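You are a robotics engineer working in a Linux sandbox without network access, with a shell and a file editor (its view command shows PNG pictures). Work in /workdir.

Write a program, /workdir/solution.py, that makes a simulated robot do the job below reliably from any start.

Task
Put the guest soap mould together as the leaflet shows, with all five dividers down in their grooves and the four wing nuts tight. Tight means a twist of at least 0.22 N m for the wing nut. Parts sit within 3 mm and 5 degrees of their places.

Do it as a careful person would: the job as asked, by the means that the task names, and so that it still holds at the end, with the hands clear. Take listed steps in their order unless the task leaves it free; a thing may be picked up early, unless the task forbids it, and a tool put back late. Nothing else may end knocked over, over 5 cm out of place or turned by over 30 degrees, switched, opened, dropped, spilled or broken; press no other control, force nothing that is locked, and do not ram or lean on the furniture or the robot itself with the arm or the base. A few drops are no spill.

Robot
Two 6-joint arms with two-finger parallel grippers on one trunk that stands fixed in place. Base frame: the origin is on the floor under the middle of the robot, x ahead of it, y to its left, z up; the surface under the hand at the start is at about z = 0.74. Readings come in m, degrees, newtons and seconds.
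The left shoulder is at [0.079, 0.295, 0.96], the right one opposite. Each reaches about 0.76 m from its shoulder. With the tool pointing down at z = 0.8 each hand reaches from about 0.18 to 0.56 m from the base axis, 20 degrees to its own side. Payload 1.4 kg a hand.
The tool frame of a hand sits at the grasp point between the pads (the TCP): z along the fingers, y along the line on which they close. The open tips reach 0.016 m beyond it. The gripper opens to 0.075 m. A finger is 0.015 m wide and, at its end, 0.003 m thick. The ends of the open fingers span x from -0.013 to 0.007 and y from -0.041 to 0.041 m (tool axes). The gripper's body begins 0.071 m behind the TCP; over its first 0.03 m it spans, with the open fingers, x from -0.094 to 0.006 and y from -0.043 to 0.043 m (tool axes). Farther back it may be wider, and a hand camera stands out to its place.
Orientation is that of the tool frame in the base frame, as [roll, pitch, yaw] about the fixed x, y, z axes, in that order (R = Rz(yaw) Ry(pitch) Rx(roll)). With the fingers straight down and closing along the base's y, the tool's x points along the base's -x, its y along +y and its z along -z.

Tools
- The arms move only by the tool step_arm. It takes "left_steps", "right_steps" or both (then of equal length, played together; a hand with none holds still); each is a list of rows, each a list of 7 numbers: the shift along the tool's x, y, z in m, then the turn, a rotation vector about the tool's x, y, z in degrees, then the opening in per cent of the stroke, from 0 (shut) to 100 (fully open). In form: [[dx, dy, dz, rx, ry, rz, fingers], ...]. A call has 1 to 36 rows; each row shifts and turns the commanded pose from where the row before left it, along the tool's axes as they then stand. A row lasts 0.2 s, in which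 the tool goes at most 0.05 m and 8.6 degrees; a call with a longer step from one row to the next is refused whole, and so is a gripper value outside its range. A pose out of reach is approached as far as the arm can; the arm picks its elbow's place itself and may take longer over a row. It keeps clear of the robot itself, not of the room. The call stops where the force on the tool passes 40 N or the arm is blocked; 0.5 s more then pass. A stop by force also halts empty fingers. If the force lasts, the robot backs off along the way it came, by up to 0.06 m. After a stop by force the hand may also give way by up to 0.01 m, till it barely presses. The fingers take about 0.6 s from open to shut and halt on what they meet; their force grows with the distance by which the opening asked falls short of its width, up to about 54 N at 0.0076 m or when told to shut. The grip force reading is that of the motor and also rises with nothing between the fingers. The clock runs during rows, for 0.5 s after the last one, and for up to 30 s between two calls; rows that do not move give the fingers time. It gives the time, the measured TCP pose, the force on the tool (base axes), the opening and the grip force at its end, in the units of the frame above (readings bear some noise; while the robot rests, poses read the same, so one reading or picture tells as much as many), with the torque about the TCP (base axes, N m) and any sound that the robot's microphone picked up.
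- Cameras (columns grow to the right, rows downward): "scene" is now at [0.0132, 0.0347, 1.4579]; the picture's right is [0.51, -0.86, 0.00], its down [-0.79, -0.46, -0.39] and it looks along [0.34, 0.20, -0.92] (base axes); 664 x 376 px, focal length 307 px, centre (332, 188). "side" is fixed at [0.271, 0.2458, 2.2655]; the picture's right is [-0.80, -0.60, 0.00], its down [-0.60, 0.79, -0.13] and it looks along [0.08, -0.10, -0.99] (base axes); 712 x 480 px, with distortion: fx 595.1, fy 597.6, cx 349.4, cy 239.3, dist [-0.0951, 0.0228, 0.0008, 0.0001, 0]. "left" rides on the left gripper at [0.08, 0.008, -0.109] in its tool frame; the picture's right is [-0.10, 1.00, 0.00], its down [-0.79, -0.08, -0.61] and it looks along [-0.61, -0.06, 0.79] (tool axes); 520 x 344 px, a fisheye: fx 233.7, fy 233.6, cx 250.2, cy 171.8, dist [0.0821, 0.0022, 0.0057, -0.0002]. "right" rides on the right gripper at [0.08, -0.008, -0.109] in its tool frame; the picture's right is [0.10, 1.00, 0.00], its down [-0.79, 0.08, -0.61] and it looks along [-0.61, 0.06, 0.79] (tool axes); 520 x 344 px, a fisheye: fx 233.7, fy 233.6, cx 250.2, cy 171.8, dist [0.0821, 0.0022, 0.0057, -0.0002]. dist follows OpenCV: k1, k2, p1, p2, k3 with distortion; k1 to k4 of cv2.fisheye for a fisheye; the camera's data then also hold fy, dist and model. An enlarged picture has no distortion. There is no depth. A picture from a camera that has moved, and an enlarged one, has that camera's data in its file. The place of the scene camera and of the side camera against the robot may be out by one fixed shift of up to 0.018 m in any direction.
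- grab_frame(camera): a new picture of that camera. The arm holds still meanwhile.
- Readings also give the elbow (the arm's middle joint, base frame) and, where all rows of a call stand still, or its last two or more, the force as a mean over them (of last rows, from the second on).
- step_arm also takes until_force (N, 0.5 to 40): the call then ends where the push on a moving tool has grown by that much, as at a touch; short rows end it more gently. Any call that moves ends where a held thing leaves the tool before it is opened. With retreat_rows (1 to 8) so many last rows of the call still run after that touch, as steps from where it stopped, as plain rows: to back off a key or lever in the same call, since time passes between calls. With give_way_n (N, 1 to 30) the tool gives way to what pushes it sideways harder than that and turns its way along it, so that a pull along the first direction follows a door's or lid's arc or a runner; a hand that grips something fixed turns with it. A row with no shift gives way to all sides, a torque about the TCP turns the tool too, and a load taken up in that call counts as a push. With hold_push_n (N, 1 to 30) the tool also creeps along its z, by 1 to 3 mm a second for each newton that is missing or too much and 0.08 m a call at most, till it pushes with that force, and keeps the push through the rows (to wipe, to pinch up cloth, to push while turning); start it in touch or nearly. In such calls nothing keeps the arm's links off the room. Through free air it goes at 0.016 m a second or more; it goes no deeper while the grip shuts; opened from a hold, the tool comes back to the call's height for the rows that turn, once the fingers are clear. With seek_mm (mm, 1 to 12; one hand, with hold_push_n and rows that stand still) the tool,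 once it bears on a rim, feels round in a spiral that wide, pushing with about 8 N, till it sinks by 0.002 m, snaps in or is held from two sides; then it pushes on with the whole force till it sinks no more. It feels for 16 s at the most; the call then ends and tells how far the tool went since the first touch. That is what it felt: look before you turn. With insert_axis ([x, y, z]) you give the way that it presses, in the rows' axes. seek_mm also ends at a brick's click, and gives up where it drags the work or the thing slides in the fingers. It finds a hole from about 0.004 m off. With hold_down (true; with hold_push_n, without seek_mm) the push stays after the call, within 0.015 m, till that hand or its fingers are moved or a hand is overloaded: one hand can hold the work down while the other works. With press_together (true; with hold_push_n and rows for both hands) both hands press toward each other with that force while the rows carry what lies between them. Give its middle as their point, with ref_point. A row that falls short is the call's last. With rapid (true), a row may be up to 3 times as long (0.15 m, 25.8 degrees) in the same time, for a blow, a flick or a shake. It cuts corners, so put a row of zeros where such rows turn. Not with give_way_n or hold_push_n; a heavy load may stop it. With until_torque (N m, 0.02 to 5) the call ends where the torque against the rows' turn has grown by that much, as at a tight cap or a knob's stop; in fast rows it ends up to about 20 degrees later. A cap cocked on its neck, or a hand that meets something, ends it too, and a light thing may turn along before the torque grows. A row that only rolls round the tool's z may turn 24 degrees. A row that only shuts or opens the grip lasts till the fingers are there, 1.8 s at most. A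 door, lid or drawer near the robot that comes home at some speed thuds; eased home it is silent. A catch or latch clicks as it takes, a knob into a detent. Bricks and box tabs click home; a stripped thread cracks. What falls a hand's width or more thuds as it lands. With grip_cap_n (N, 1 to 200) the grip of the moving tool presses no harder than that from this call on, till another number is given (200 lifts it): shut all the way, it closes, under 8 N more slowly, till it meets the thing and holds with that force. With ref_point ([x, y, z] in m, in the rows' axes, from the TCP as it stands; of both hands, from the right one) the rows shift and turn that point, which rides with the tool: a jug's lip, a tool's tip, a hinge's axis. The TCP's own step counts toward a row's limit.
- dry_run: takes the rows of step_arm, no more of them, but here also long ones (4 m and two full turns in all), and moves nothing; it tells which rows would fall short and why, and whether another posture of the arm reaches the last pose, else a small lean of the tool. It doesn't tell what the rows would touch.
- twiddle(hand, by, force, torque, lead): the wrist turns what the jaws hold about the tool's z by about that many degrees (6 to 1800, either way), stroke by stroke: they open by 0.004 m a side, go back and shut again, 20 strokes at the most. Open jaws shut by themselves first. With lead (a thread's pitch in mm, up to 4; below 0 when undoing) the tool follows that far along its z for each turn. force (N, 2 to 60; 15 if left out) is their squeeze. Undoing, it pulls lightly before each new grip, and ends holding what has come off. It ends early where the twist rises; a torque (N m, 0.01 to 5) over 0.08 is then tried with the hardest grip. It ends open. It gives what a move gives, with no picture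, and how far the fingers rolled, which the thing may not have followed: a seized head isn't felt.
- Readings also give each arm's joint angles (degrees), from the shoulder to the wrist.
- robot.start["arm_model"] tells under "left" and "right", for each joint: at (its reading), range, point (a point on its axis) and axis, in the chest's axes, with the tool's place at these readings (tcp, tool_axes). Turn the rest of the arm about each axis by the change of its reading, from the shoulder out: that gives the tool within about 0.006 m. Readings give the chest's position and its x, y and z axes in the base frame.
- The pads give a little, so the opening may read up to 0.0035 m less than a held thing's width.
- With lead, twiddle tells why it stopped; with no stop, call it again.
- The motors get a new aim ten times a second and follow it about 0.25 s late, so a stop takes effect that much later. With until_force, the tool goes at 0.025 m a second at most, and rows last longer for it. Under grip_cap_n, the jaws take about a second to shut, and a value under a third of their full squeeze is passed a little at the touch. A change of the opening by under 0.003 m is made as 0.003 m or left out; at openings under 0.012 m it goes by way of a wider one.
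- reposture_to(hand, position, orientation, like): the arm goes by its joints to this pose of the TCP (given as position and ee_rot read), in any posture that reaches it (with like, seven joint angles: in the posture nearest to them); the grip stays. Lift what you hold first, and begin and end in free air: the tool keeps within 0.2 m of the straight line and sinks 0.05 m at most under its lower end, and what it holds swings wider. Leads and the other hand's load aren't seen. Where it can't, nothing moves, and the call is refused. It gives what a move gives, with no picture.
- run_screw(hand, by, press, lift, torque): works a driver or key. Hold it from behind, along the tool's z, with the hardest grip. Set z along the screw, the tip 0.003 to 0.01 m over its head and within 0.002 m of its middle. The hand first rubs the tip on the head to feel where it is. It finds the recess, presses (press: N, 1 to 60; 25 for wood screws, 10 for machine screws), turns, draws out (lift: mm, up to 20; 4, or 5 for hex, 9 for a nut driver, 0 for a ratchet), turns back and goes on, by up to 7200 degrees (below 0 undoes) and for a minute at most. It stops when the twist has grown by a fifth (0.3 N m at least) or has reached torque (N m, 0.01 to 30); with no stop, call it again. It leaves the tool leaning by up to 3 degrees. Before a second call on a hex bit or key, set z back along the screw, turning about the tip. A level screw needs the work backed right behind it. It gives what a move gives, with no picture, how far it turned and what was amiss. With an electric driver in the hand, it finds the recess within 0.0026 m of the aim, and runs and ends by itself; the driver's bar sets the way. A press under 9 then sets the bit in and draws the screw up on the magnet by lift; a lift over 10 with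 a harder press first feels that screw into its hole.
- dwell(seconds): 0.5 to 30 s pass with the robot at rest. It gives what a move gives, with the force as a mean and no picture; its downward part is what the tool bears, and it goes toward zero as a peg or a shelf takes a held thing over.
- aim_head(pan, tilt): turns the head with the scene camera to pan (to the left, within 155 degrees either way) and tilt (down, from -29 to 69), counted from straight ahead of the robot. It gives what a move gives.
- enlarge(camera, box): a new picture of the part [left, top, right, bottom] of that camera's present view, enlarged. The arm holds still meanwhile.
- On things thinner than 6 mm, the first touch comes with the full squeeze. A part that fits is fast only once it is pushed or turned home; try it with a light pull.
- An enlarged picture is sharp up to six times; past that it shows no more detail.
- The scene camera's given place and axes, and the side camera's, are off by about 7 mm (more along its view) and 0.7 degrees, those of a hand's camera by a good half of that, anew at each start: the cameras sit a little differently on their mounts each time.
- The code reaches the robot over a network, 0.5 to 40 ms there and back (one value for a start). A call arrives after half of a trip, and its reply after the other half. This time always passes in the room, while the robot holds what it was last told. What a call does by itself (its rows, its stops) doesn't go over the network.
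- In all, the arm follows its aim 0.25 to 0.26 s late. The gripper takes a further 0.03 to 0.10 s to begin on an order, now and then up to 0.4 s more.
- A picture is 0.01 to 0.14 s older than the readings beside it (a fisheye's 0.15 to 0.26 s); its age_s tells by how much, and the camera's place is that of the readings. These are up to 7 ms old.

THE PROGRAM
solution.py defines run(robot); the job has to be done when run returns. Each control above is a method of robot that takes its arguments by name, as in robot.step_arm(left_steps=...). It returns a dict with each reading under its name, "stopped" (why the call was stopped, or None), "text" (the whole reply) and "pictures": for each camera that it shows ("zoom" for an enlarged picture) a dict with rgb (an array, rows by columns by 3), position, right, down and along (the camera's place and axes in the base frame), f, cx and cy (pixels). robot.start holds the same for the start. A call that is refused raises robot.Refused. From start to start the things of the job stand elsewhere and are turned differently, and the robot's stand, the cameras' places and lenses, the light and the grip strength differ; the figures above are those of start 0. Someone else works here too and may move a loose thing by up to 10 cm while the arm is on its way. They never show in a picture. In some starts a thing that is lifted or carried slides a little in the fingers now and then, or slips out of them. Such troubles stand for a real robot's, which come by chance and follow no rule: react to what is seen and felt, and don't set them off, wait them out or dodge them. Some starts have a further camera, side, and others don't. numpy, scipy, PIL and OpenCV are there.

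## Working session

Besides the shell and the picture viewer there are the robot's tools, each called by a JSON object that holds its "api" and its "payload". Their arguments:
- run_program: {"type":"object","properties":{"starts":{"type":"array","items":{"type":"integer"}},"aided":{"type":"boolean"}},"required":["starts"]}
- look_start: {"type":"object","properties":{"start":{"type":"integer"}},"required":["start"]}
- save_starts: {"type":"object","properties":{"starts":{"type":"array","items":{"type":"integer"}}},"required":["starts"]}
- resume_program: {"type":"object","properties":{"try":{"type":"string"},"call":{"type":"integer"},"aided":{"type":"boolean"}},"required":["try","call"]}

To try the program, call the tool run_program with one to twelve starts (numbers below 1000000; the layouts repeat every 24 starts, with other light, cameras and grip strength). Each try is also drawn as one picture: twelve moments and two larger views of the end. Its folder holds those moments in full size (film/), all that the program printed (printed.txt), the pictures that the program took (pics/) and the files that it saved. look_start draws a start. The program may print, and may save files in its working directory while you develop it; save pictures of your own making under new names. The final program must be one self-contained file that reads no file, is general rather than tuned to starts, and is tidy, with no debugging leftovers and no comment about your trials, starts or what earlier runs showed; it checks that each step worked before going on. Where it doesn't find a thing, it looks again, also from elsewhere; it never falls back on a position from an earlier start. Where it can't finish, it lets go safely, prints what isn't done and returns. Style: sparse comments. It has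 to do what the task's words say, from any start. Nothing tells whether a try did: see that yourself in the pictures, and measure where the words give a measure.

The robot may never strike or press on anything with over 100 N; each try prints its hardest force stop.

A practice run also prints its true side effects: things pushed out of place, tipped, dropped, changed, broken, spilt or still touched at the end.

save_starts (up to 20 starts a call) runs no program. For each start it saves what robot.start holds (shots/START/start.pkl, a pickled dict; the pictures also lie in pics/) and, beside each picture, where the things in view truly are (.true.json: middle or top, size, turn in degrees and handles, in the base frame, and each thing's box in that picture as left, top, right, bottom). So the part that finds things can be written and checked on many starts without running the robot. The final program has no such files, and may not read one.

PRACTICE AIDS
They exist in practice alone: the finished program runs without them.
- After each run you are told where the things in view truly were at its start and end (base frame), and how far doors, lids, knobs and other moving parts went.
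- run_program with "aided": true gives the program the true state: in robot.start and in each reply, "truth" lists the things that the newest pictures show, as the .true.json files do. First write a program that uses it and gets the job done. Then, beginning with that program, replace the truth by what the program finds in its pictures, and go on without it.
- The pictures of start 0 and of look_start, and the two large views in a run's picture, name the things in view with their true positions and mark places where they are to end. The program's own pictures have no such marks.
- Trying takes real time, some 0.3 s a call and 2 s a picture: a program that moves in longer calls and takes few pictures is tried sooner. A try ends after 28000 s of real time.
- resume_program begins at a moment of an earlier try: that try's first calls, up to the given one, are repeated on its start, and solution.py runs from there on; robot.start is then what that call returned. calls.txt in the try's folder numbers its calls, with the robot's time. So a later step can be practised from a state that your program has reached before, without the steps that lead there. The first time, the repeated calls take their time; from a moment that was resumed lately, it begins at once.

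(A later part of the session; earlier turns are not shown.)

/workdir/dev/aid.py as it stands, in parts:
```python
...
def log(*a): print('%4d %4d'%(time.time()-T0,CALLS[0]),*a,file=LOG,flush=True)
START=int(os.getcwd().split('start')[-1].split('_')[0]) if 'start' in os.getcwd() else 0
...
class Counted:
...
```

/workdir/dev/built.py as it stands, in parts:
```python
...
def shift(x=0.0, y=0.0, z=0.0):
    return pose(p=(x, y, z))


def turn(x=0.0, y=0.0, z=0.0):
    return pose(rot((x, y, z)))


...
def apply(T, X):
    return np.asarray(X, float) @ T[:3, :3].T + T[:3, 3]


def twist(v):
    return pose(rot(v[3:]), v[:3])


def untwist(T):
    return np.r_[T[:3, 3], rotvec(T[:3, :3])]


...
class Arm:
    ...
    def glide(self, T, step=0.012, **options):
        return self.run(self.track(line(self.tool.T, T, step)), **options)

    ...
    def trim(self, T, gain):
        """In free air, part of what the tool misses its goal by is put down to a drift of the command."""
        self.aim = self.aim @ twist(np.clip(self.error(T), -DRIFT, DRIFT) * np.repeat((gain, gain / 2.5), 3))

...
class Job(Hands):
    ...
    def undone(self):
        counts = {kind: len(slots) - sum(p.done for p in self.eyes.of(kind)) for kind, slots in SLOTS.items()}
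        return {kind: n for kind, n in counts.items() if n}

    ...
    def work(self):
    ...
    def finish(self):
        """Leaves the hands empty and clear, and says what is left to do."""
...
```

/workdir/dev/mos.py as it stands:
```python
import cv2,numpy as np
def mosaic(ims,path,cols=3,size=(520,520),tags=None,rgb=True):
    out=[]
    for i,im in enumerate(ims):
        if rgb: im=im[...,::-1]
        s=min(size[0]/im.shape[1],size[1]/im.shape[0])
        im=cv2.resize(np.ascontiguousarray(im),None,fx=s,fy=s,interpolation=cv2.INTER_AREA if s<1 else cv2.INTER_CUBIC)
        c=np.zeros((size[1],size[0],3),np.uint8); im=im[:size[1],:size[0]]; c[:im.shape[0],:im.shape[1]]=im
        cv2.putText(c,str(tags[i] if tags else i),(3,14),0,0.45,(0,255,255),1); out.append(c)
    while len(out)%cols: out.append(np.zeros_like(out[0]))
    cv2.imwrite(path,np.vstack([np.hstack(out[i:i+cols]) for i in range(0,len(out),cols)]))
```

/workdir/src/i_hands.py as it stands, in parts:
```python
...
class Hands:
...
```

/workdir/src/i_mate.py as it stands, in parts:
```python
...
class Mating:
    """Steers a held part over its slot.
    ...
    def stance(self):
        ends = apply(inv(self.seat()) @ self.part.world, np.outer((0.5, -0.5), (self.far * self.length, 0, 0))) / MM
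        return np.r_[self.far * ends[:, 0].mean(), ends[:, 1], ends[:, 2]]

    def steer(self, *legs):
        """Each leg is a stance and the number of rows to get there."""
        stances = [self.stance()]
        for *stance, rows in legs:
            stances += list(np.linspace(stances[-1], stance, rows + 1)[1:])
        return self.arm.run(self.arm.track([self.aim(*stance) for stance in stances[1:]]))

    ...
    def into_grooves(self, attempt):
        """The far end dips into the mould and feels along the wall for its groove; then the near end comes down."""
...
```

```bash
cd /workdir && cat src/h_plan.py
```

```text
# ---------------------------------------------------------------- planning

def lattice(solid, spacing=9 * MM):
    """Points on the faces of a solid with eight corners."""
    X = solid.corners.reshape(2, 2, 2, 3)
    for _ in range(3):
        X = np.moveaxis(np.linspace(X[0], X[1], 2 + int(np.linalg.norm(X[1] - X[0], axis=-1).max() / spacing)), 0, 2)
    X[1:-1, 1:-1, 1:-1] = np.nan
    return X[np.isfinite(X[..., 0])]


@lru_cache(None)
def hand_skin(opening):
    lens = unit(lattice(box(-1, 1, -1, 1, -1, 1), 0.45)) * 0.022 + (0.08, 0, -0.109)
    points = [lens + (0, y, 0) for y in (-0.008, 0.008)] + [lattice(box(-0.094, 0.006, -0.045, 0.045, -0.069, -0.068))]
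    points += [lattice(box(-0.09, 0.03, -0.045, 0.045, -0.2, -0.11), 0.03)]
    points += [lattice(solid) + (0, side * opening / 2, 0) for side in (-1, 1) for solid in FINGERS[side].solids[:3]]
    points = np.vstack(points)
    return points[np.unique((points / 0.005).round(), axis=0, return_index=True)[1]]


def spread(T, points):
    return points @ T[..., :3, :3].swapaxes(-1, -2) + T[..., None, :3, 3]


class Ground:
    """The height of everything that the hand must keep clear of."""

    def __init__(self, clutter, parts):
        height = np.full(clutter.shape, TABLE, np.float32)
        for X in sorted((apply(p.world, s.corners) for p in parts for s in p.shape.solids), key=lambda X: X[:, 2].max()):
            paint(height, X, X[:, 2].max())
        self.heights = {0: np.maximum(height, clutter)}

    def gap(self, T, points, margin):
        if margin not in self.heights:
            self.heights[margin] = cv2.dilate(self.heights[0], disc(margin))
        X = spread(T, points)
        return (X[..., 2] - lookup(self.heights[margin], X)).min(-1)

    def crowding(self, T, points):
        return np.where(self.gap(T, points, 2 * MM) < 0, np.inf, sum(0.6 * (self.gap(T, points, m * MM) < 0) for m in (6, 12)))


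def grips(thickness, opening, alongs, heights, leans, yaws=(0, 180)):
    return [(thickness, opening, along, max(height, 1.6 + 5 * abs(np.sin(lean * DEG))), lean, yaw)
            for along, height, lean, yaw in product(alongs, heights, leans, yaws) if height == max(heights) or -30 < lean < 10]


def both_ways(*offsets):
    return sorted({k * x for x in offsets for k in (1, -1)})


def tipped(tip):
    return turn(z=tip[2]) @ turn(x=tip[0])


class Grasps:
    """Tool poses in a part's frame: the fingertips at `along` toward the camera's side and at `height`, leaning by `lean`.

    Where the hand cannot be set square, the closing jaws tip or swivel the part by one of `tips`.
    """

    def __init__(self, rows, tips=(), swivels=(), tall=0, fussy=1.0):
        self.poses = np.array([turn(z=yaw * DEG) @ shift(-along * MM, 0, height * MM) @ DOWN @ turn(y=lean * DEG) @ shift(z=-TIP)
                               for _, _, along, height, lean, yaw in rows])
        thickness, opening, self.along, height, self.lean, _ = np.array(rows).T
        self.thickness, self.openings, self.tall = thickness * MM, opening * MM, tall * MM
        self.tips = np.array([(a, 0, b) for a in both_ways(0, *tips) for b in both_ways(0, *swivels)]) * DEG
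        self.costs = fussy * (((self.along - 8) / 45) ** 2 + ((self.lean + 8) / 25) ** 2 + (height - height.min()) / 18)

    def opening(self, which, tip=(0, 0, 0)):
        return np.round(self.openings[which] + 1.8 * self.tall * np.sin(abs(tip[0])), 3)


LEANS = (15, 0, -10, -18, -26, -34, -42)
STEEP = (0, -12, -20, -28, -36, -42, -48)
GRASPS = dict(long=Grasps(grips(18, 30, both_ways(0, 18, 35, 55, 72), (12, 20), LEANS), (10, 20), tall=42),
              short=Grasps(grips(12, 24, both_ways(0, 12, 32, 46), (13, 22), LEANS), (10, 20, 28, 34), tall=42),
              yellow=Grasps(grips(3.2, 15, both_ways(14, 26, 58, 70), (24, 33), LEANS)),
              blue=Grasps(grips(3.2, 15, both_ways(0, 7, 36, 44, 52), (28, 34), LEANS)),
              bar=Grasps(grips(30, 42, both_ways(0, 10, 38, 52, 70), [2], LEANS), (10, 20), tall=15),
              on_edge=Grasps(grips(15, 27, both_ways(0, 20, 45, 65), (14, 20), LEANS), (10, 20), tall=30),
              nut=Grasps(grips(14.6, 33, [0], [0], STEEP) + grips(3.4, 22, [12.5], [9], STEEP) + grips(34, 48, [-1], [6], (0, -15), (90, 270))
                         + grips(34, 48, [-5], [6], (-28, -38, -46), (90, 270)), (10, 20), (18, 34), 18),
              stud=Grasps(grips(6, 24, [0], [0], (0, -15, -28, -38), range(0, 360, 20)), fussy=0.3))

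STUDS = [np.array([x, y, STUD_TOP]) for x in (-STUD_X, STUD_X) for y in (-STUD_Y, STUD_Y)]
SLOTS = dict(long=[flat(0, -STUD_Y, 0, PLATE), flat(0, STUD_Y, np.pi, PLATE)],
             short=[flat(k * END_X, 0, k * np.pi / 2, PLATE) for k in (-1, 1)],
             yellow=[flat(0, k * CELL_Y, 0, PLATE) for k in (-1, 1)],
             blue=[flat(k * CELL_X, 0, np.pi / 2, PLATE) for k in (0, -1, 1)],
             bar=[flat(k * STUD_X, 0, np.pi / 2, PLATE + WALL_H) for k in (-1, 1)],
             nut=[flat(x, y, 0, PLATE + WALL_H + BAR_H) for x, y, _ in STUDS])
ENTRY = dict(long=STUD_TOP - PLATE, short=WALL_H, yellow=WALL_H, blue=SHAPES["yellow"].size[2],
             bar=STUD_TOP - PLATE - WALL_H, nut=STUD_TOP - PLATE - WALL_H - BAR_H)
TOPPLE = dict(on_edge=shift(y=-0.018) @ turn(x=-38 * DEG) @ shift(y=-BAR_H / 2))
SIGHT = np.linspace((0.012, 0, -0.01), (0.08, 0, -0.125), 20)
RELAY = 3.0


def approaches(kind):
    """For each way round that a part may sit in its slot, the poses that the arm must manage with it."""
    above = shift(z=ENTRY[kind] + 0.012)
    if kind == "nut":
        return np.array([[above @ turn(z=a * DEG)] + [turn(z=(a - b) * DEG) for b in range(0, 181, 45)] for a in range(0, 180, 12)])
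    return np.array([[turn(z=a), above @ turn(z=a)] for a in ((0,) if kind in WALLS else (0, np.pi))])


def flats(x, y, yaw):
    T = np.tile(np.eye(4), np.shape(x) + (1, 1))
    T[..., 0, 0] = T[..., 1, 1] = np.cos(yaw)
    T[..., 1, 0], T[..., 0, 1] = np.sin(yaw), -np.sin(yaw)
    T[..., 0, 3], T[..., 1, 3], T[..., 2, 3] = x, y, TABLE
    return T


def outline(kind):
    corners = np.c_[rectangle(*SHAPES[kind].size[:2]), [0.001] * 4]
    return np.vstack([np.linspace(p, q, 1 + int(np.linalg.norm(q - p) / 0.012), False) for p, q in zip(corners, np.roll(corners, -1, 0))])


class Move:
    """One arm takes a part with a grasp, tipped if need be, and sets it down at a pose."""

    def __init__(self, cost, part, arm, grasp, tip, goal, slot=None):
        self.cost, self.part, self.arm, self.grasp, self.tip, self.goal, self.slot = cost, part, arm, grasp, tip, goal, slot
        self.origin, self.tries = part.world, 0


class Planner:
    def __init__(self, arms, survey):
        self.arms, self.survey, self.parts = arms, survey, survey.parts
        self.failures = {kind: np.zeros((2, len(grasps.costs))) for kind, grasps in GRASPS.items()}
        self.hemmed_in = set()

    def ground(self, *without, also=()):
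        return Ground(self.survey.clutter, [p for p in self.parts if p not in without] + list(also))

    def discourage(self, move):
        """Makes grasps like that of a move that failed a little dearer."""
        grasps = GRASPS[move.part.kind]
        alike = (grasps.along == grasps.along[move.grasp]) * 0.3 + (grasps.lean == grasps.lean[move.grasp]) * 0.3
        self.failures[move.part.kind][self.arms.index(move.arm)] += 0.2 + alike

    def stances(self, kind, poses, ground=None, tip=(0, 0, 0), which=slice(None), dip=0.0):
        """Costs by arm, case and grasp of holding a part at all the poses of a case."""
        T = poses[..., None, :, :, :] @ GRASPS[kind].poses[which, None]
        costs = np.array([arm.effort(T).max(-1) for arm in self.arms])
        if dip:
            costs = np.maximum(costs, [arm.effort(T[..., -1, :, :] @ shift(z=0.02) @ turn(y=dip)) for arm in self.arms])
        if ground:
            openings = GRASPS[kind].opening(which, tip)
            for opening in set(openings):
                ok = np.isfinite(costs).any(0) & (openings == opening)
                costs[:, ok] += ground.crowding(T[ok][:, slice(None) if kind == "nut" else slice(1)], hand_skin(opening)).max(-1)
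                if kind == "nut":
                    costs[:, ok] += 1.5 * (ground.gap(T[ok][:, 0], SIGHT, 2 * MM) < 0)
        return costs

    def descents(self, part, ground, tip, which=slice(None)):
        T = part.world @ tipped(tip)
        return self.stances(part.kind, np.array([T, shift(z=0.025) @ T]), ground, tip, which)

    def pick_cost(self, move):
        return self.descents(move.part, self.ground(move.part), move.tip, [move.grasp])[self.arms.index(move.arm), 0]

    def picks(self, part, ground):
        """Costs by arm and grasp of taking the part from where it is, and by how much it must be tipped."""
        grasps, costs = GRASPS[part.kind], []
        for tip in grasps.tips:
            extra = abs(tip[0]) / (8 * DEG) + tip.any() + np.where(grasps.thickness < 5 * MM, abs(tip[2]) / (30 * DEG), np.inf if tip[2] else 0)
            costs.append(self.descents(part, ground, tip) + extra)
        return np.min(costs, 0) + 0.3 * grasps.costs + self.failures[part.kind], grasps.tips[np.argmin(costs, 0)]

    def fittings(self, kind, slots, ground=None):
        """Costs by arm, slot, way round and grasp of putting a part into slots."""
        grasps = GRASPS[kind]
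        which = np.flatnonzero((grasps.lean > -35) & ((grasps.along == 0) | (kind != "nut")))
        poses = slots[..., None, None, :, :] @ approaches(kind)
        costs = np.full((2,) + poses.shape[:-3] + grasps.costs.shape, np.inf)
        costs[..., which] = self.stances(kind, poses, ground, which=which, dip=7 * DEG * (kind in ("short", *DIVIDERS))) + grasps.costs[which]
        return costs

    def options(self, kind, picks, fittings):
        """The cost of each slot for a part, directly or by way of the table."""
        direct = (picks.reshape((2,) + (1,) * (fittings.ndim - 2) + (-1,)) + fittings).min((0, -1, -2))
        return direct if kind in DIVIDERS else np.minimum(direct, picks.min() + fittings.min((0, -1, -2)) + RELAY)

    def next_move(self, parts, slots):
        """Shares the slots (a dict of poses) out among the parts, and plans the move that comes first."""
        kind, names = parts[0].kind, list(slots)
        picks = [self.picks(part, self.ground(part)) for part in parts]
        fittings = self.fittings(kind, np.array([slots[name] for name in names]), self.ground(*[p for p in parts if p.propped]))
        table = np.minimum([self.options(kind, costs, fittings) for costs, _ in picks], 99)
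        for i, j in sorted(zip(*linear_sum_assignment(table)), key=lambda pair: table[pair]):
            total = picks[i][0][:, None] + fittings[:, j]
            a, way, g = np.unravel_index(total.argmin(), total.shape)
            direct = Move(total.min(), parts[i], self.arms[a], g, picks[i][1][a, g], slots[names[j]] @ approaches(kind)[way, int(kind == "nut")], names[j])
            moves = [direct] if direct.cost <= table[i, j] + 1e-6 or kind in DIVIDERS else [direct, self.relay(parts[i], fittings[:, j].min(1))]
            best = min(moves, key=lambda move: move.cost)
            if not np.isfinite(best.cost) and kind not in DIVIDERS and np.isfinite(fittings[:, j].min()) and picks[i][0].min() > 1.5:
                best = self.relay(parts[i])
            if np.isfinite(best.cost):
                return best
        raise Stuck(f"no way to bring a {parts[0].shape.name} to its place")

    def retightening(self, nut):
        fittings = self.fittings("nut", nut.parent.world @ SLOTS["nut"][nut.slot], self.ground(nut))
        a, way, g = np.unravel_index(fittings.argmin(), fittings.shape)
        if not np.isfinite(fittings.min()):
            raise Stuck("a wing nut on its stud is out of reach")
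        return Move(fittings.min(), nut, self.arms[a], g, None, nut.parent.world @ SLOTS["nut"][nut.slot] @ approaches("nut")[way, 1], nut.slot)

    def spots(self, kind, ground, corridor, margin):
        """The free places on the table, and a cost for being near its edge or near other things."""
        inland, rim, step = depth_inside(self.survey.table), outline(kind), margin + MM
        x, y, yaw = np.meshgrid(np.arange(0.2, 0.62, step), np.arange(-0.55, 0.7, step), np.arange(0, 360, 15 + 15 * (kind == "nut")) * DEG)
        spots = flats(*(v[lookup(inland, np.stack([x, y], -1)) > 0.016 + margin] for v in (x, y, yaw)))
        spots = spots[ground.gap(spots, rim[::5], margin) > 0]
        spots = spots[(ground.gap(spots, rim, margin) > 0) & (lookup(inland, spread(spots, rim)).min(-1) > margin - CELL)]
        if corridor is not None:
            spots = spots[~lookup(cv2.dilate(corridor, disc(margin)), spread(spots, rim)).any(-1)]
        return spots, 0.7 * (ground.gap(spots, rim, 0.028) < 0) + 20 * np.maximum(0.06 - lookup(inland, spots[:, :3, 3]), 0)

    def relay(self, part, onward=None, corridor=None, coming=(), begun=None, margin=0.014):
        """Plans a move to a free spot from which the part can be taken with a grasp that is cheap in `onward`."""
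        kind, ground = part.kind, self.ground(part, also=coming)
        picks, tips = self.picks(part, self.ground(part))
        if begun:
            picks = np.full_like(picks, np.inf)
            picks[self.arms.index(begun.arm), begun.grasp] = 0
        if onward is None:
            onward = np.tile(2 * GRASPS[kind].costs, (2, 1))
        spots, extra = self.spots("bar" if kind in TOPPLE else kind, ground, corridor, margin)
        extra += 2 * np.linalg.norm(spots[:, :2, 3] - part.middle[:2], axis=1) + RELAY + 0.5 * part.relays
        if kind not in WALLS:
            frail = np.zeros_like(self.survey.table)
            for wall in [p for p in self.parts if p.kind in (*WALLS, *DIVIDERS) and p.slot is None]:
                paint(frail, apply(wall.world, wall.shape.hull.corners), 1)
            frail = cv2.dilate(frail, disc(0.3 * part.shape.size[0]))
            extra += 8 * part.shape.size[0] / 0.172 * lookup(frail, np.linspace(part.middle, spots[:, :3, 3], 12)).mean(0)
        spots = spots @ TOPPLE.get(kind, np.eye(4))
        legs = [(costs, np.unique(np.argsort(costs, 1)[:, :14])) for costs in (picks, onward + 0.3 * GRASPS[kind].costs + self.failures[kind])]

        def judge(spots, ground):
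            cases = np.stack([spots, shift(z=0.03) @ spots], 1) if ground else spots[:, None]
            return [self.stances(kind, cases, ground, which=which) + costs[:, None, which] for costs, which in legs]

        order = np.argsort(extra)
        order = np.r_[order[:3000], order[3000::1 + len(order) // 3000]]
        batches = np.array_split(order, 1 + len(order) // 1000)
        bound = extra[order] + np.concatenate([sum(leg.min((0, 2)) for leg in judge(spots[batch], None)) for batch in batches])
        order, bound = order[np.argsort(bound)], np.sort(bound)
        best = Move(np.inf, part, None, 0, None, None)
        for i in range(0, min(len(order), 1500), 60):
            if not bound[i] < best.cost - 1:
                break
            batch = order[i:i + 60]
            there, back = judge(spots[batch], ground)
            total = extra[batch] + there.min((0, 2)) + back.min((0, 2))
            k = total.argmin()
            a, g = np.unravel_index(there[:, k].argmin(), there[:, k].shape)
            if total[k] < best.cost:
                best = Move(total[k], part, self.arms[a], legs[0][1][g], tips[a, legs[0][1][g]], spots[batch[k]])
        if best.arm is None and margin > 0.008 and np.isfinite(picks.min()):
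            return self.relay(part, onward, corridor, coming, begun, 0.008)
        return best

    def vantages(self, spot):
        """Three poses of one hand, well above everything, from which it sees a spot from other sides than the head."""
        ground, options = self.ground(), {arm: [] for arm in self.arms}
        for arm, yaw, lean in product(self.arms, range(0, 360, 12), (36, 24, 12, 0, -12)):
            T = turn(z=yaw * DEG) @ DOWN @ turn(y=lean * DEG)
            camera = T @ arm.camera.T
            sight = camera[:3, :3] @ unit(np.array([0, -0.12, 1]))
            distance = (spot[2] - TABLE - 0.16 - camera[2, 3]) / sight[2]
            T[:3, 3] = spot - distance * sight - camera[:3, 3]
            if distance < 0.42 and arm.effort(T) < 1.2 and ground.gap(T, hand_skin(STROKE), 0.014) > 0.02:
                options[arm].append((sight, T))
        arm = max(self.arms, key=lambda arm: len(options[arm]))
        chosen = [(unit(spot - self.survey.camera.T[:3, 3]), None)]
        for _ in range(min(3, len(options[arm]))):
            chosen.append(min(options[arm], key=lambda option: max(option[0] @ sight for sight, _ in chosen) + 0.3 * option[0][2]))
        return [(arm, T) for _, T in sorted(chosen[1:], key=lambda option: arm.chain.angles(option[1])[5])]

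    def convenience(self, places, todo, ground=None):
        """What the rest of the job would cost with the base at each of these places."""
        if len(places) > 60:
            return np.concatenate([self.convenience(places[i:i + 60], todo, ground) for i in range(0, len(places), 60)])
        total = np.zeros(len(places))
        for kind, (picks, slots) in sorted(todo.items(), key=lambda item: item[0] != "nut"):
            ok = np.isfinite(total)
            fittings = self.fittings(kind, places[ok, None] @ np.array([SLOTS[kind][i] for i in slots]), ground)
            if kind in ("nut", "bar") or not picks:
                total[ok] += fittings.min((0, -1, -2)).sum(-1)
            else:
                table = np.array([self.options(kind, costs, fittings) for costs in picks])
                total[ok] += (table.min(0).sum(-1) + table.min(-1).sum(0)) / 2 * (1.5 if kind in DIVIDERS else 1)
        return total

    def corridor(self, base, place):
        mask = np.zeros(self.survey.table.shape, np.uint8)
        paint(mask, np.vstack([apply(T, base.shape.solids[0].corners) for T in (base.world, place)]), 1)
        return cv2.dilate(mask, disc(0.016 if np.any(place != base.world) else CELL))

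    def in_the_way(self, corridor, parts):
        return [p for p in parts if lookup(corridor, apply(p.world, p.shape.rows[::3, :3])).any()]

    def choose_place(self, base, loose, slots):
        """The best place for the base, which may be where it stands."""
        todo = {kind: ([c for c in (self.picks(p, self.ground(*loose))[0] for p in loose if p.kind == kind) if np.isfinite(c.min())], free)
                for kind, free in slots.items() if free}
        mobile = [p for p in self.parts if p is base or p.parent is base or (p in loose and p.parent is None)]
        fixed = self.ground(*mobile)
        inland, rim = depth_inside(self.survey.table), outline("base")
        (x, y), yaw = base.world[:2, 3], yaw_of(base.world)
        steps = np.meshgrid(np.arange(-0.3, 0.065, 0.01), np.arange(-0.16, 0.17, 0.02), np.arange(-20, 21, 10) * DEG)
        dx, dy, dyaw = (v.ravel() for v in steps)
        places = flats(x + dx, y + dy, yaw + dyaw)
        ok = lookup(inland, spread(places, rim)).min(-1) > 0.012
        for t in (0.35, 0.7, 1):
            ok &= fixed.gap(flats(x + t * dx, y + t * dy, yaw + t * dyaw), rim, 0.02 if t == 1 else 0.01) > 0
        places, moving = places[ok], (2 + 8 * np.hypot(dx, 2 * dy) + np.abs(dyaw) / (15 * DEG))[ok]
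        nuts = {"nut": ([], slots["nut"] or [0])}
        costs = moving + self.convenience(places, nuts)
        order = np.argsort(costs)[:500]
        for error in (shift(0.012, 0.008), shift(0.012, -0.008)):
            risk = 2 * np.isinf(self.convenience(error @ places[order], nuts))
            moving[order] += risk
            costs[order] += risk
        order = np.argsort(costs)[:300]
        order = order[np.argsort(moving[order] + self.convenience(places[order], todo))[:100]]
        for i in order:
            blocking = self.in_the_way(self.corridor(base, places[i]), loose)
            moving[i] += sum(5 if p in self.hemmed_in else 1.5 if p.kind in WALLS else 0.8 for p in blocking)
        boxed_in = [p for p in loose if p.parent is None and not p.propped and not np.isfinite(self.picks(p, self.ground(p))[0].min())]
        best = (np.inf, base.world)
        for cost, place in [(0, base.world)] + [(moving[i], places[i]) for i in order]:
            if cost + self.convenience(place[None], todo)[0] < best[0] - 0.3:
                later = dict(todo)
                for kind in set(DIVIDERS) & set(todo):
                    later[kind] = [self.picks(p, self.ground(*mobile, *loose, also=[Node(place, MOULD)]))[0] for p in loose if p.kind == kind], slots[kind]
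                cost += sum(min(self.picks(p, self.ground(*mobile, also=[Node(place, MOULD)]))[0].min(), 25) for p in boxed_in)
                best = min(best, (cost + self.convenience(place[None], later, fixed)[0], place), key=lambda b: b[0])
        return best[1]

    def clearing(self, base, place, loose):
        """A move that clears the base's way, or fetches a part that the mould would box in."""
        corridor = self.corridor(base, place)
        for part in loose:
            mould = [Node(place, base.shape if part.kind == "long" else MOULD)]
            if part.parent is None:
                now, later = (self.picks(part, ground)[0].min() for ground in (self.ground(part), self.ground(part, base, also=mould)))
                if later > now + RELAY or self.in_the_way(corridor, [part]):
                    move = self.relay(part, self.fittings(part.kind, place @ np.array(SLOTS[part.kind])).min((1, 2)), corridor, mould)
                    if np.isfinite(move.cost):
                        return move
                    self.hemmed_in.add(part)
        return None

    def next_drag(self, base, place, slack):
        """A few pulls at studs are thought through, with the base pivoting like a trailer; the first is returned."""
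        ground, blocked = self.ground(base), self.ground(base, *[p for p in self.parts if p.parent is base])
        inland, rim = depth_inside(self.survey.table), outline("base")
        studs = np.array(STUDS)
        around = lookup(ground.heights[0], apply(base.world, studs)) - TABLE
        studs[:, 2] = np.maximum(STUD_TOP - 0.018, around + 0.003)
        bare = studs[around < STUD_TOP - 0.008]
        margin = 0.006 if blocked.gap(base.world, rim, 0.008) > 0 else 0.0

        def remaining(T):
            return np.linalg.norm(apply(T, studs) - apply(place, studs), axis=1).mean()

        beam, best = [(0.0, base.world, None)], (remaining(base.world) - slack, None)
        for _ in range(4):
            grown = []
            for spent, T, first in beam:
                for stud in bare:
                    start, way = apply(T, stud), apply(place, stud) - apply(T, stud)
                    for angle, length in product((0, 0.45, -0.45), {min(v, 1.1 * np.linalg.norm(way)) for v in (0.025, 0.05, 0.09)}):
                        pull = rot(angle * UP) @ unit(way) * length
                        if length < 0.007 or unit(pull) @ unit((start - T[:3, 3]) * (1, 1, 0)) < -0.1:
                            continue
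                        path = dragged(T, stud, pull)
                        if blocked.gap(path, rim, margin).min() < 0 or lookup(inland, spread(path, rim)).min() < 0.004:
                            continue
                        ends = np.array([pose(p=start), pose(p=start + pull), pose(p=start + 0.03 * UP)])
                        costs = self.stances("stud", ends, None if first else ground) + GRASPS["stud"].costs
                        a, g = np.unravel_index(costs.argmin(), costs.shape)
                        if np.isfinite(costs.min()):
                            grown.append((spent + 0.005 + 0.002 * costs.min(), path[-1], first or (self.arms[a], stud, g, pull)))
            beam = sorted(grown, key=lambda b: b[0] + remaining(b[1]))[:10]
            if beam and beam[0][0] + remaining(beam[0][1]) < best[0]:
                best = beam[0][0] + remaining(beam[0][1]), beam[0][2]
        return best[1]


def dragged(T, stud, pull, gyration=0.14, steps=5):
    """The poses of the base while a stud is pulled along a straight line."""
    centre, yaw, path = T[:2, 3].copy(), yaw_of(T), []
    for _ in range(steps):
        lever = np.cross(UP, rot(yaw * UP) @ stud)[:2]
        force = np.linalg.solve(np.eye(2) + np.outer(lever, lever) / gyration ** 2, pull[:2] / steps)
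        centre, yaw = centre + force, yaw + lever @ force / gyration ** 2
        path.append((*centre, yaw))
    return flats(*np.transpose(path))
```

```bash
cd /workdir && cat > solution.py <<'EOF'
exec(open('/workdir/dev/aid.py').read())
_step=Job.step
def step(self):
    kind=next(iter(self.undone()))
    if kind=='bar': raise SystemExit
    _step(self)
Job.step=step
OFFS={104:[(8,6),(0,-8),(9,0),(5,-7),(4,8)],107:[(0,8),(10,-5),(3,-9),(0,0),(8,5)]}.get(START,[])
_seize=Hands.seize
def seize(self,move,play):
    part,arm=move.part,move.arm
    if OFFS and part.kind in DIVIDERS and play<5*MM and part.parent is not None and part.parent.kind=='rack':
        z,a=OFFS.pop(0); T=arm.tool.T
        g=GRASPS[part.kind]; depth=part.shape.size[2]-apply(g.poses[move.grasp],TIP*UP)[2]; z=min(z,depth/MM-9)
        nominal=inv(inv(part.world)@T)
        goal=shift(z=z*MM)@T@shift(z=0.6*TIP)@turn(y=a*DEG)@shift(z=-0.6*TIP)
        arm.glide(goal,0.003); arm.trim(goal,0.7); moved=inv(T)@arm.tool.T
        _seize(self,move,play); log('INJECT offset',z,a,untwist(moved)/U)
        part.T=part.gripped=twist(untwist(moved)*(1,0,1,0,1,0))@part.T
    else: _seize(self,move,play)
Hands.seize=seize
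MIS={106:['yellow','blue']}.get(START,[])
_enter=Mating.enter
def enter(self,attempt):
    if self.kind in MIS and self.into_grooves(attempt):
        MIS.remove(self.kind); top=WALL_H/MM; log('INJECT misseat')
        if self.kind=='yellow':
            self.steer((0,0,0,top+4,top-14,6),(0,6,0,top+4,top-14,4),(0,6,0,top-2,top-24,6))
        else: self.steer((0,0,0,top-25,top-25,6),(0,0,0,top-31,top-19,4))
        self.arm.run([self.arm.q]*2); log('   now',self.stance())
        return True
    return _enter(self,attempt)
Mating.enter=enter
def run(robot):
    job=Job(Counted(robot)); job.PATIENCE=6
    try: job.work(); job.finish()
    except SystemExit: pass
    except Exception: log(traceback.format_exc())
    log('END',job.undone())
EOF
cat dev/lib.py
```

```text
import glob,pickle,json,sys,os,time
for _f in sorted(glob.glob('/workdir/src/*.py')): exec(compile(open(_f).read(),_f,'exec'))
sys.path.insert(0,'/workdir/dev')
from mos import mosaic
np.set_printoptions(precision=2,suppress=True,linewidth=200)
def truth(s):
    T={}
    for f in glob.glob(f'/workdir/shots/{s%24}/pics/*.true.json'):
        for t in json.load(open(f))['things']: T[(t['name'],tuple(t['centre']))]=t
    return [T[k] for k in sorted(T)]
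KEY={'mould base':'base','long mould wall':'long','short mould wall':'short','clamp bar':'bar','long divider':'yellow','short divider':'blue','wing nut':'nut'}
def true_parts(things,S):
    out=[]
    for t in things:
        k=KEY[t['name']]
        if k in S: out.append(Node(flat(*t['centre'][:2],t['yaw']*DEG,t['foot_top_z'][0]),S[k]))
    return out
def draw(fit,picture,z=2):
    im=cv2.resize(np.clip(picture.rgb,0,255).astype(np.uint8),None,fx=z,fy=z,interpolation=cv2.INTER_CUBIC)
    for m in fit.matches:
        if m['picture'] is not picture: continue
        uv=picture.project(apply(inv(m['view'].camera.world)@m['part'].world,m['X']))
        ok=(m['worth']>0.15)&(np.abs(m['error'])<np.hypot(0.8,0.5*MM*m['scale']))
        for p,o,r in zip(uv,ok,m['rim']):
            cv2.circle(im,tuple(int(v) for v in ((p+0.5)*z-0.5)*16),16,((0,255,0) if r else (0,255,255)) if o else ((255,0,0) if r else (255,0,255)),-1,cv2.LINE_AA,4)
    return im
PAL=np.array([(0,90,0),(120,120,120),(255,170,80),(130,40,20),(255,255,0),(0,80,255),(255,0,255),(255,255,255),(0,0,0),(0,0,0)],np.float32)
def classmap(p):
    c=p.classify(p.rgb).copy(); c[...,GREY]-=c[...,WHITE]+c[...,BLACK]; c[...,STEEL]=0
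    return np.clip(c@PAL,0,255).astype(np.uint8)
def add_rack(parts,S):
    dv=[p for p in parts if 'divider' in p.shape.name]
    c=np.mean([p.T[:3,3] for p in dv],0); parts.append(Node(flat(c[0],c[1],yaw_of(dv[0].T)),S['rack'])); return parts
def group_shots(o):
    G=[]
    for tag,r,p in o:
        if p.get('model')=='fisheye': G.append([p])
        else: G[-1].append(p)
    return G
S=SHAPES
def wire(im,picture,Tc,part,z=1,col=(255,0,0),others=None):
    e=visible_edges(part,View(Node(Tc),[]),others or [part]); uv=picture.project(apply(inv(Tc)@part.world,e['X']))
    for p in uv[picture.inside(uv)]: cv2.circle(im,tuple(int(v) for v in ((p+0.5)*z-0.5)*16),16,col,-1,cv2.LINE_AA,4)
def hull(im,picture,Tc,T,solid,z=1,col=(255,255,0)):
    c=solid.corners; X=np.vstack([c[i]+(c[j]-c[i])*np.linspace(0,1,8)[:,None] for i in range(len(c)) for j in range(i)])
    uv=picture.project(apply(inv(Tc)@T,X)); h=cv2.convexHull(np.clip((uv+0.5)*z-0.5,-9999,9999).astype(np.float32)); cv2.polylines(im,[(h*16).astype(np.int32)],True,col,1,cv2.LINE_AA,4)
def bright(picture,z=1): return cv2.resize(np.clip(255*(picture.rgb/255.)**0.65,0,255).astype(np.uint8),None,fx=z,fy=z,interpolation=cv2.INTER_CUBIC)
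def read_pose(r,h): return pose(Rotation.from_euler('xyz',r[h+'_ee_rot'],degrees=True).as_matrix(),r[h+'_position'])
MOUNT={}
_st=pickle.load(open('/workdir/shots/0/start.pkl','rb'))
for _h in HANDS: MOUNT[_h]=inv(read_pose(_st,_h))@Picture(_st['pictures'][_h]).given
U=sigmas(1,1,1,1,1,1)
```

{"api": "run_program", "payload": {"starts": [96,104,106,107], "aided": true}}

```text
start 96: the program ran to its end; ended at 993 s after 464 calls; force stops 0; side effects: none; picture: runs/039_start96/film.png
truly, at the start (base frame, m): mould base middle [0.442, 0.121, 0.783], turned -95.0 degrees; long mould wall middle [0.577, 0.408, 0.761], turned 26.0 degrees; short mould wall middle [0.306, 0.439, 0.761], turned -172.0 degrees; clamp bar middle [0.252, 0.156, 0.747], turned -87.0 degrees; long mould wall middle [0.32, 0.311, 0.761], turned 173.0 degrees; short mould wall middle [0.288, 0.5, 0.761], turned 3.0 degrees; clamp bar middle [0.307, 0.13, 0.747], turned -89.0 degrees; long divider middle [0.501, -0.039, 0.771], turned -1.0 degrees; long divider middle [0.5, -0.074, 0.771], turned -1.0 degrees; short divider middle [0.5, -0.109, 0.771], turned -1.0 degrees; short divider middle [0.499, -0.144, 0.771], turned -1.0 degrees; short divider middle [0.499, -0.179, 0.771], turned -1.0 degrees; wing nut middle [0.361, -0.067, 0.749], turned 155.0 degrees; wing nut middle [0.355, -0.139, 0.749], turned -99.0 degrees; wing nut middle [0.581, 0.019, 0.749], turned -132.0 degrees; wing nut middle [0.294, -0.086, 0.749], turned -4.0 degrees
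truly, at the end (base frame, m): mould base middle [0.363, 0.102, 0.783], turned -72.0 degrees; long mould wall middle [0.294, 0.08, 0.781], turned -72.0 degrees; short mould wall middle [0.337, 0.189, 0.781], turned -162.0 degrees; clamp bar middle [0.328, -0.2, 0.747], turned 164.0 degrees; long mould wall middle [0.433, 0.124, 0.781], turned 108.0 degrees; short mould wall middle [0.391, 0.015, 0.781], turned 18.0 degrees; clamp bar middle [0.604, 0.353, 0.747], turned 30.0 degrees; long divider middle [0.384, 0.108, 0.785], turned -73.0 degrees; long divider middle [0.343, 0.095, 0.785], turned 108.0 degrees; short divider middle [0.377, 0.061, 0.785], turned 18.0 degrees; short divider middle [0.364, 0.102, 0.785], turned 18.0 degrees; short divider middle [0.351, 0.143, 0.785], turned 18.0 degrees; wing nut middle [0.361, -0.067, 0.749], turned 155.0 degrees; wing nut middle [0.355, -0.139, 0.749], turned -99.0 degrees; wing nut middle [0.581, 0.019, 0.749], turned -132.0 degrees; wing nut middle [0.294, -0.086, 0.749], turned -4.0 degrees

start 104: the program ran to its end; ended at 1784 s after 735 calls; force stops 0; side effects: none; picture: runs/039_start104/film.png
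truly, at the start (base frame, m): mould base middle [0.576, 0.012, 0.783], turned -88.0 degrees; long mould wall middle [0.554, 0.212, 0.761], turned -179.0 degrees; short mould wall middle [0.342, 0.342, 0.761], turned -81.0 degrees; clamp bar middle [0.348, 0.036, 0.747], turned -88.0 degrees; long mould wall middle [0.538, 0.265, 0.761], turned 180.0 degrees; short mould wall middle [0.52, 0.366, 0.761], turned -117.0 degrees; clamp bar middle [0.428, 0.02, 0.747], turned -88.0 degrees; long divider middle [0.578, -0.149, 0.771], turned 2.0 degrees; long divider middle [0.579, -0.184, 0.771], turned 2.0 degrees; short divider middle [0.581, -0.219, 0.771], turned 2.0 degrees; short divider middle [0.582, -0.254, 0.771], turned 2.0 degrees; short divider middle [0.584, -0.289, 0.771], turned 2.0 degrees; wing nut middle [0.354, -0.263, 0.749], turned -68.0 degrees; wing nut middle [0.427, -0.261, 0.749], turned 31.0 degrees; wing nut middle [0.459, -0.158, 0.749], turned -93.0 degrees; wing nut middle [0.351, -0.15, 0.749], turned -91.0 degrees
truly, at the end (base frame, m): mould base middle [0.376, 0.001, 0.783], turned -102.0 degrees; long mould wall middle [0.446, -0.014, 0.781], turned 78.0 degrees; short mould wall middle [0.357, -0.088, 0.781], turned -12.0 degrees; clamp bar middle [0.389, -0.208, 0.747], turned 180.0 degrees; long mould wall middle [0.293, 0.017, 0.781], turned -95.0 degrees; short mould wall middle [0.395, 0.097, 0.781], turned 162.0 degrees; clamp bar middle [0.403, -0.312, 0.747], turned 179.0 degrees; long divider middle [0.397, 0.0, 0.785], turned 79.0 degrees; long divider middle [0.443, -0.163, 0.751], turned 20.0 degrees; short divider middle [0.579, -0.188, 0.771], turned -10.0 degrees; short divider middle [0.573, -0.22, 0.771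], turned -10.0 degrees; short divider middle [0.566, -0.257, 0.771], turned -10.0 degrees; wing nut middle [0.354, -0.263, 0.749], turned -68.0 degrees; wing nut middle [0.427, -0.261, 0.749], turned 31.0 degrees; wing nut middle [0.479, -0.254, 0.749], turned -180.0 degrees; wing nut middle [0.343, 0.196, 0.749], turned 0.0 degrees
Not done: 1 x long divider
Not done: 3 x short divider
Not done: 2 x clamp bar
Not done: 4 x wing nut

start 106: the program ran to its end; ended at 1122 s after 524 calls; force stops 0; side effects: none; picture: runs/039_start106/film.png
truly, at the start (base frame, m): mould base middle [0.499, 0.115, 0.783], turned -88.0 degrees; long mould wall middle [0.479, 0.307, 0.761], turned 177.0 degrees; short mould wall middle [0.339, 0.491, 0.761], turned -152.0 degrees; clamp bar middle [0.302, 0.162, 0.747], turned -93.0 degrees; long mould wall middle [0.499, 0.355, 0.761], turned 178.0 degrees; short mould wall middle [0.499, 0.444, 0.761], turned -172.0 degrees; clamp bar middle [0.361, 0.103, 0.747], turned -93.0 degrees; long divider middle [0.54, -0.066, 0.771], turned 3.0 degrees; long divider middle [0.542, -0.101, 0.771], turned 3.0 degrees; short divider middle [0.543, -0.136, 0.771], turned 3.0 degrees; short divider middle [0.545, -0.171, 0.771], turned 3.0 degrees; short divider middle [0.547, -0.206, 0.771], turned 3.0 degrees; wing nut middle [0.249, 0.142, 0.749], turned 110.0 degrees; wing nut middle [0.377, -0.107, 0.749], turned -135.0 degrees; wing nut middle [0.636, 0.063, 0.749], turned -97.0 degrees; wing nut middle [0.379, -0.044, 0.749], turned 168.0 degrees
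truly, at the end (base frame, m): mould base middle [0.37, 0.075, 0.783], turned -98.0 degrees; long mould wall middle [0.298, 0.084, 0.781], turned -98.0 degrees; short mould wall middle [0.383, 0.165, 0.781], turned 173.0 degrees; clamp bar middle [0.291, 0.329, 0.747], turned 75.0 degrees; long mould wall middle [0.442, 0.065, 0.781], turned 82.0 degrees; short mould wall middle [0.358, -0.016, 0.781], turned -7.0 degrees; clamp bar middle [0.325, -0.153, 0.747], turned 150.0 degrees; long divider middle [0.349, 0.077, 0.785], turned 82.0 degrees; long divider middle [0.392, 0.072, 0.785], turned 82.0 degrees; short divider middle [0.371, 0.074, 0.785], turned -7.0 degrees; short divider middle [0.377, 0.118, 0.785], turned -8.0 degrees; short divider middle [0.364, 0.032, 0.785], turned -7.0 degrees; wing nut middle [0.282, -0.212, 0.749], turned 90.0 degrees; wing nut middle [0.377, -0.107, 0.749], turned -135.0 degrees; wing nut middle [0.636, 0.063, 0.749], turned -97.0 degrees; wing nut middle [0.416, -0.136, 0.749], turned -90.0 degrees

start 107: the program ran to its end; ended at 1013 s after 487 calls; force stops 0; side effects: none; picture: runs/039_start107/film.png
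truly, at the start (base frame, m): mould base middle [0.515, 0.081, 0.783], turned -86.0 degrees; long mould wall middle [0.42, 0.254, 0.761], turned 7.0 degrees; short mould wall middle [0.369, 0.366, 0.761], turned 123.0 degrees; clamp bar middle [0.264, 0.07, 0.747], turned -90.0 degrees; long mould wall middle [0.621, 0.32, 0.761], turned -179.0 degrees; short mould wall middle [0.547, 0.36, 0.761], turned -174.0 degrees; clamp bar middle [0.37, -0.005, 0.747], turned -103.0 degrees; long divider middle [0.528, -0.104, 0.771], turned 5.0 degrees; long divider middle [0.531, -0.138, 0.771], turned 5.0 degrees; short divider middle [0.534, -0.173, 0.771], turned 5.0 degrees; short divider middle [0.537, -0.208, 0.771], turned 5.0 degrees; short divider middle [0.54, -0.243, 0.771], turned 5.0 degrees; wing nut middle [0.311, -0.245, 0.749], turned 24.0 degrees; wing nut middle [0.307, -0.094, 0.749], turned -111.0 degrees; wing nut middle [0.319, -0.181, 0.749], turned 55.0 degrees; wing nut middle [0.366, -0.265, 0.749], turned -172.0 degrees
truly, at the end (base frame, m): mould base middle [0.361, 0.077, 0.783], turned -86.0 degrees; long mould wall middle [0.289, 0.073, 0.781], turned -86.0 degrees; short mould wall middle [0.369, -0.013, 0.781], turned 4.0 degrees; clamp bar middle [0.383, -0.19, 0.747], turned 120.0 degrees; long mould wall middle [0.434, 0.082, 0.781], turned 94.0 degrees; short mould wall middle [0.355, 0.168, 0.781], turned -176.0 degrees; clamp bar middle [0.261, -0.176, 0.747], turned -89.0 degrees; long divider middle [0.34, 0.076, 0.785], turned 94.0 degrees; long divider middle [0.383, 0.079, 0.785], turned 94.0 degrees; short divider middle [0.365, 0.034, 0.785], turned 4.0 degrees; short divider middle [0.362, 0.077, 0.785], turned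 4.0 degrees; short divider middle [0.359, 0.121, 0.785], turned 4.0 degrees; wing nut middle [0.311, -0.245, 0.749], turned 24.0 degrees; wing nut middle [0.515, 0.202, 0.749], turned -29.0 degrees; wing nut middle [0.319, -0.181, 0.749], turned 55.0 degrees; wing nut middle [0.366, -0.265, 0.749], turned -172.0 degrees
```

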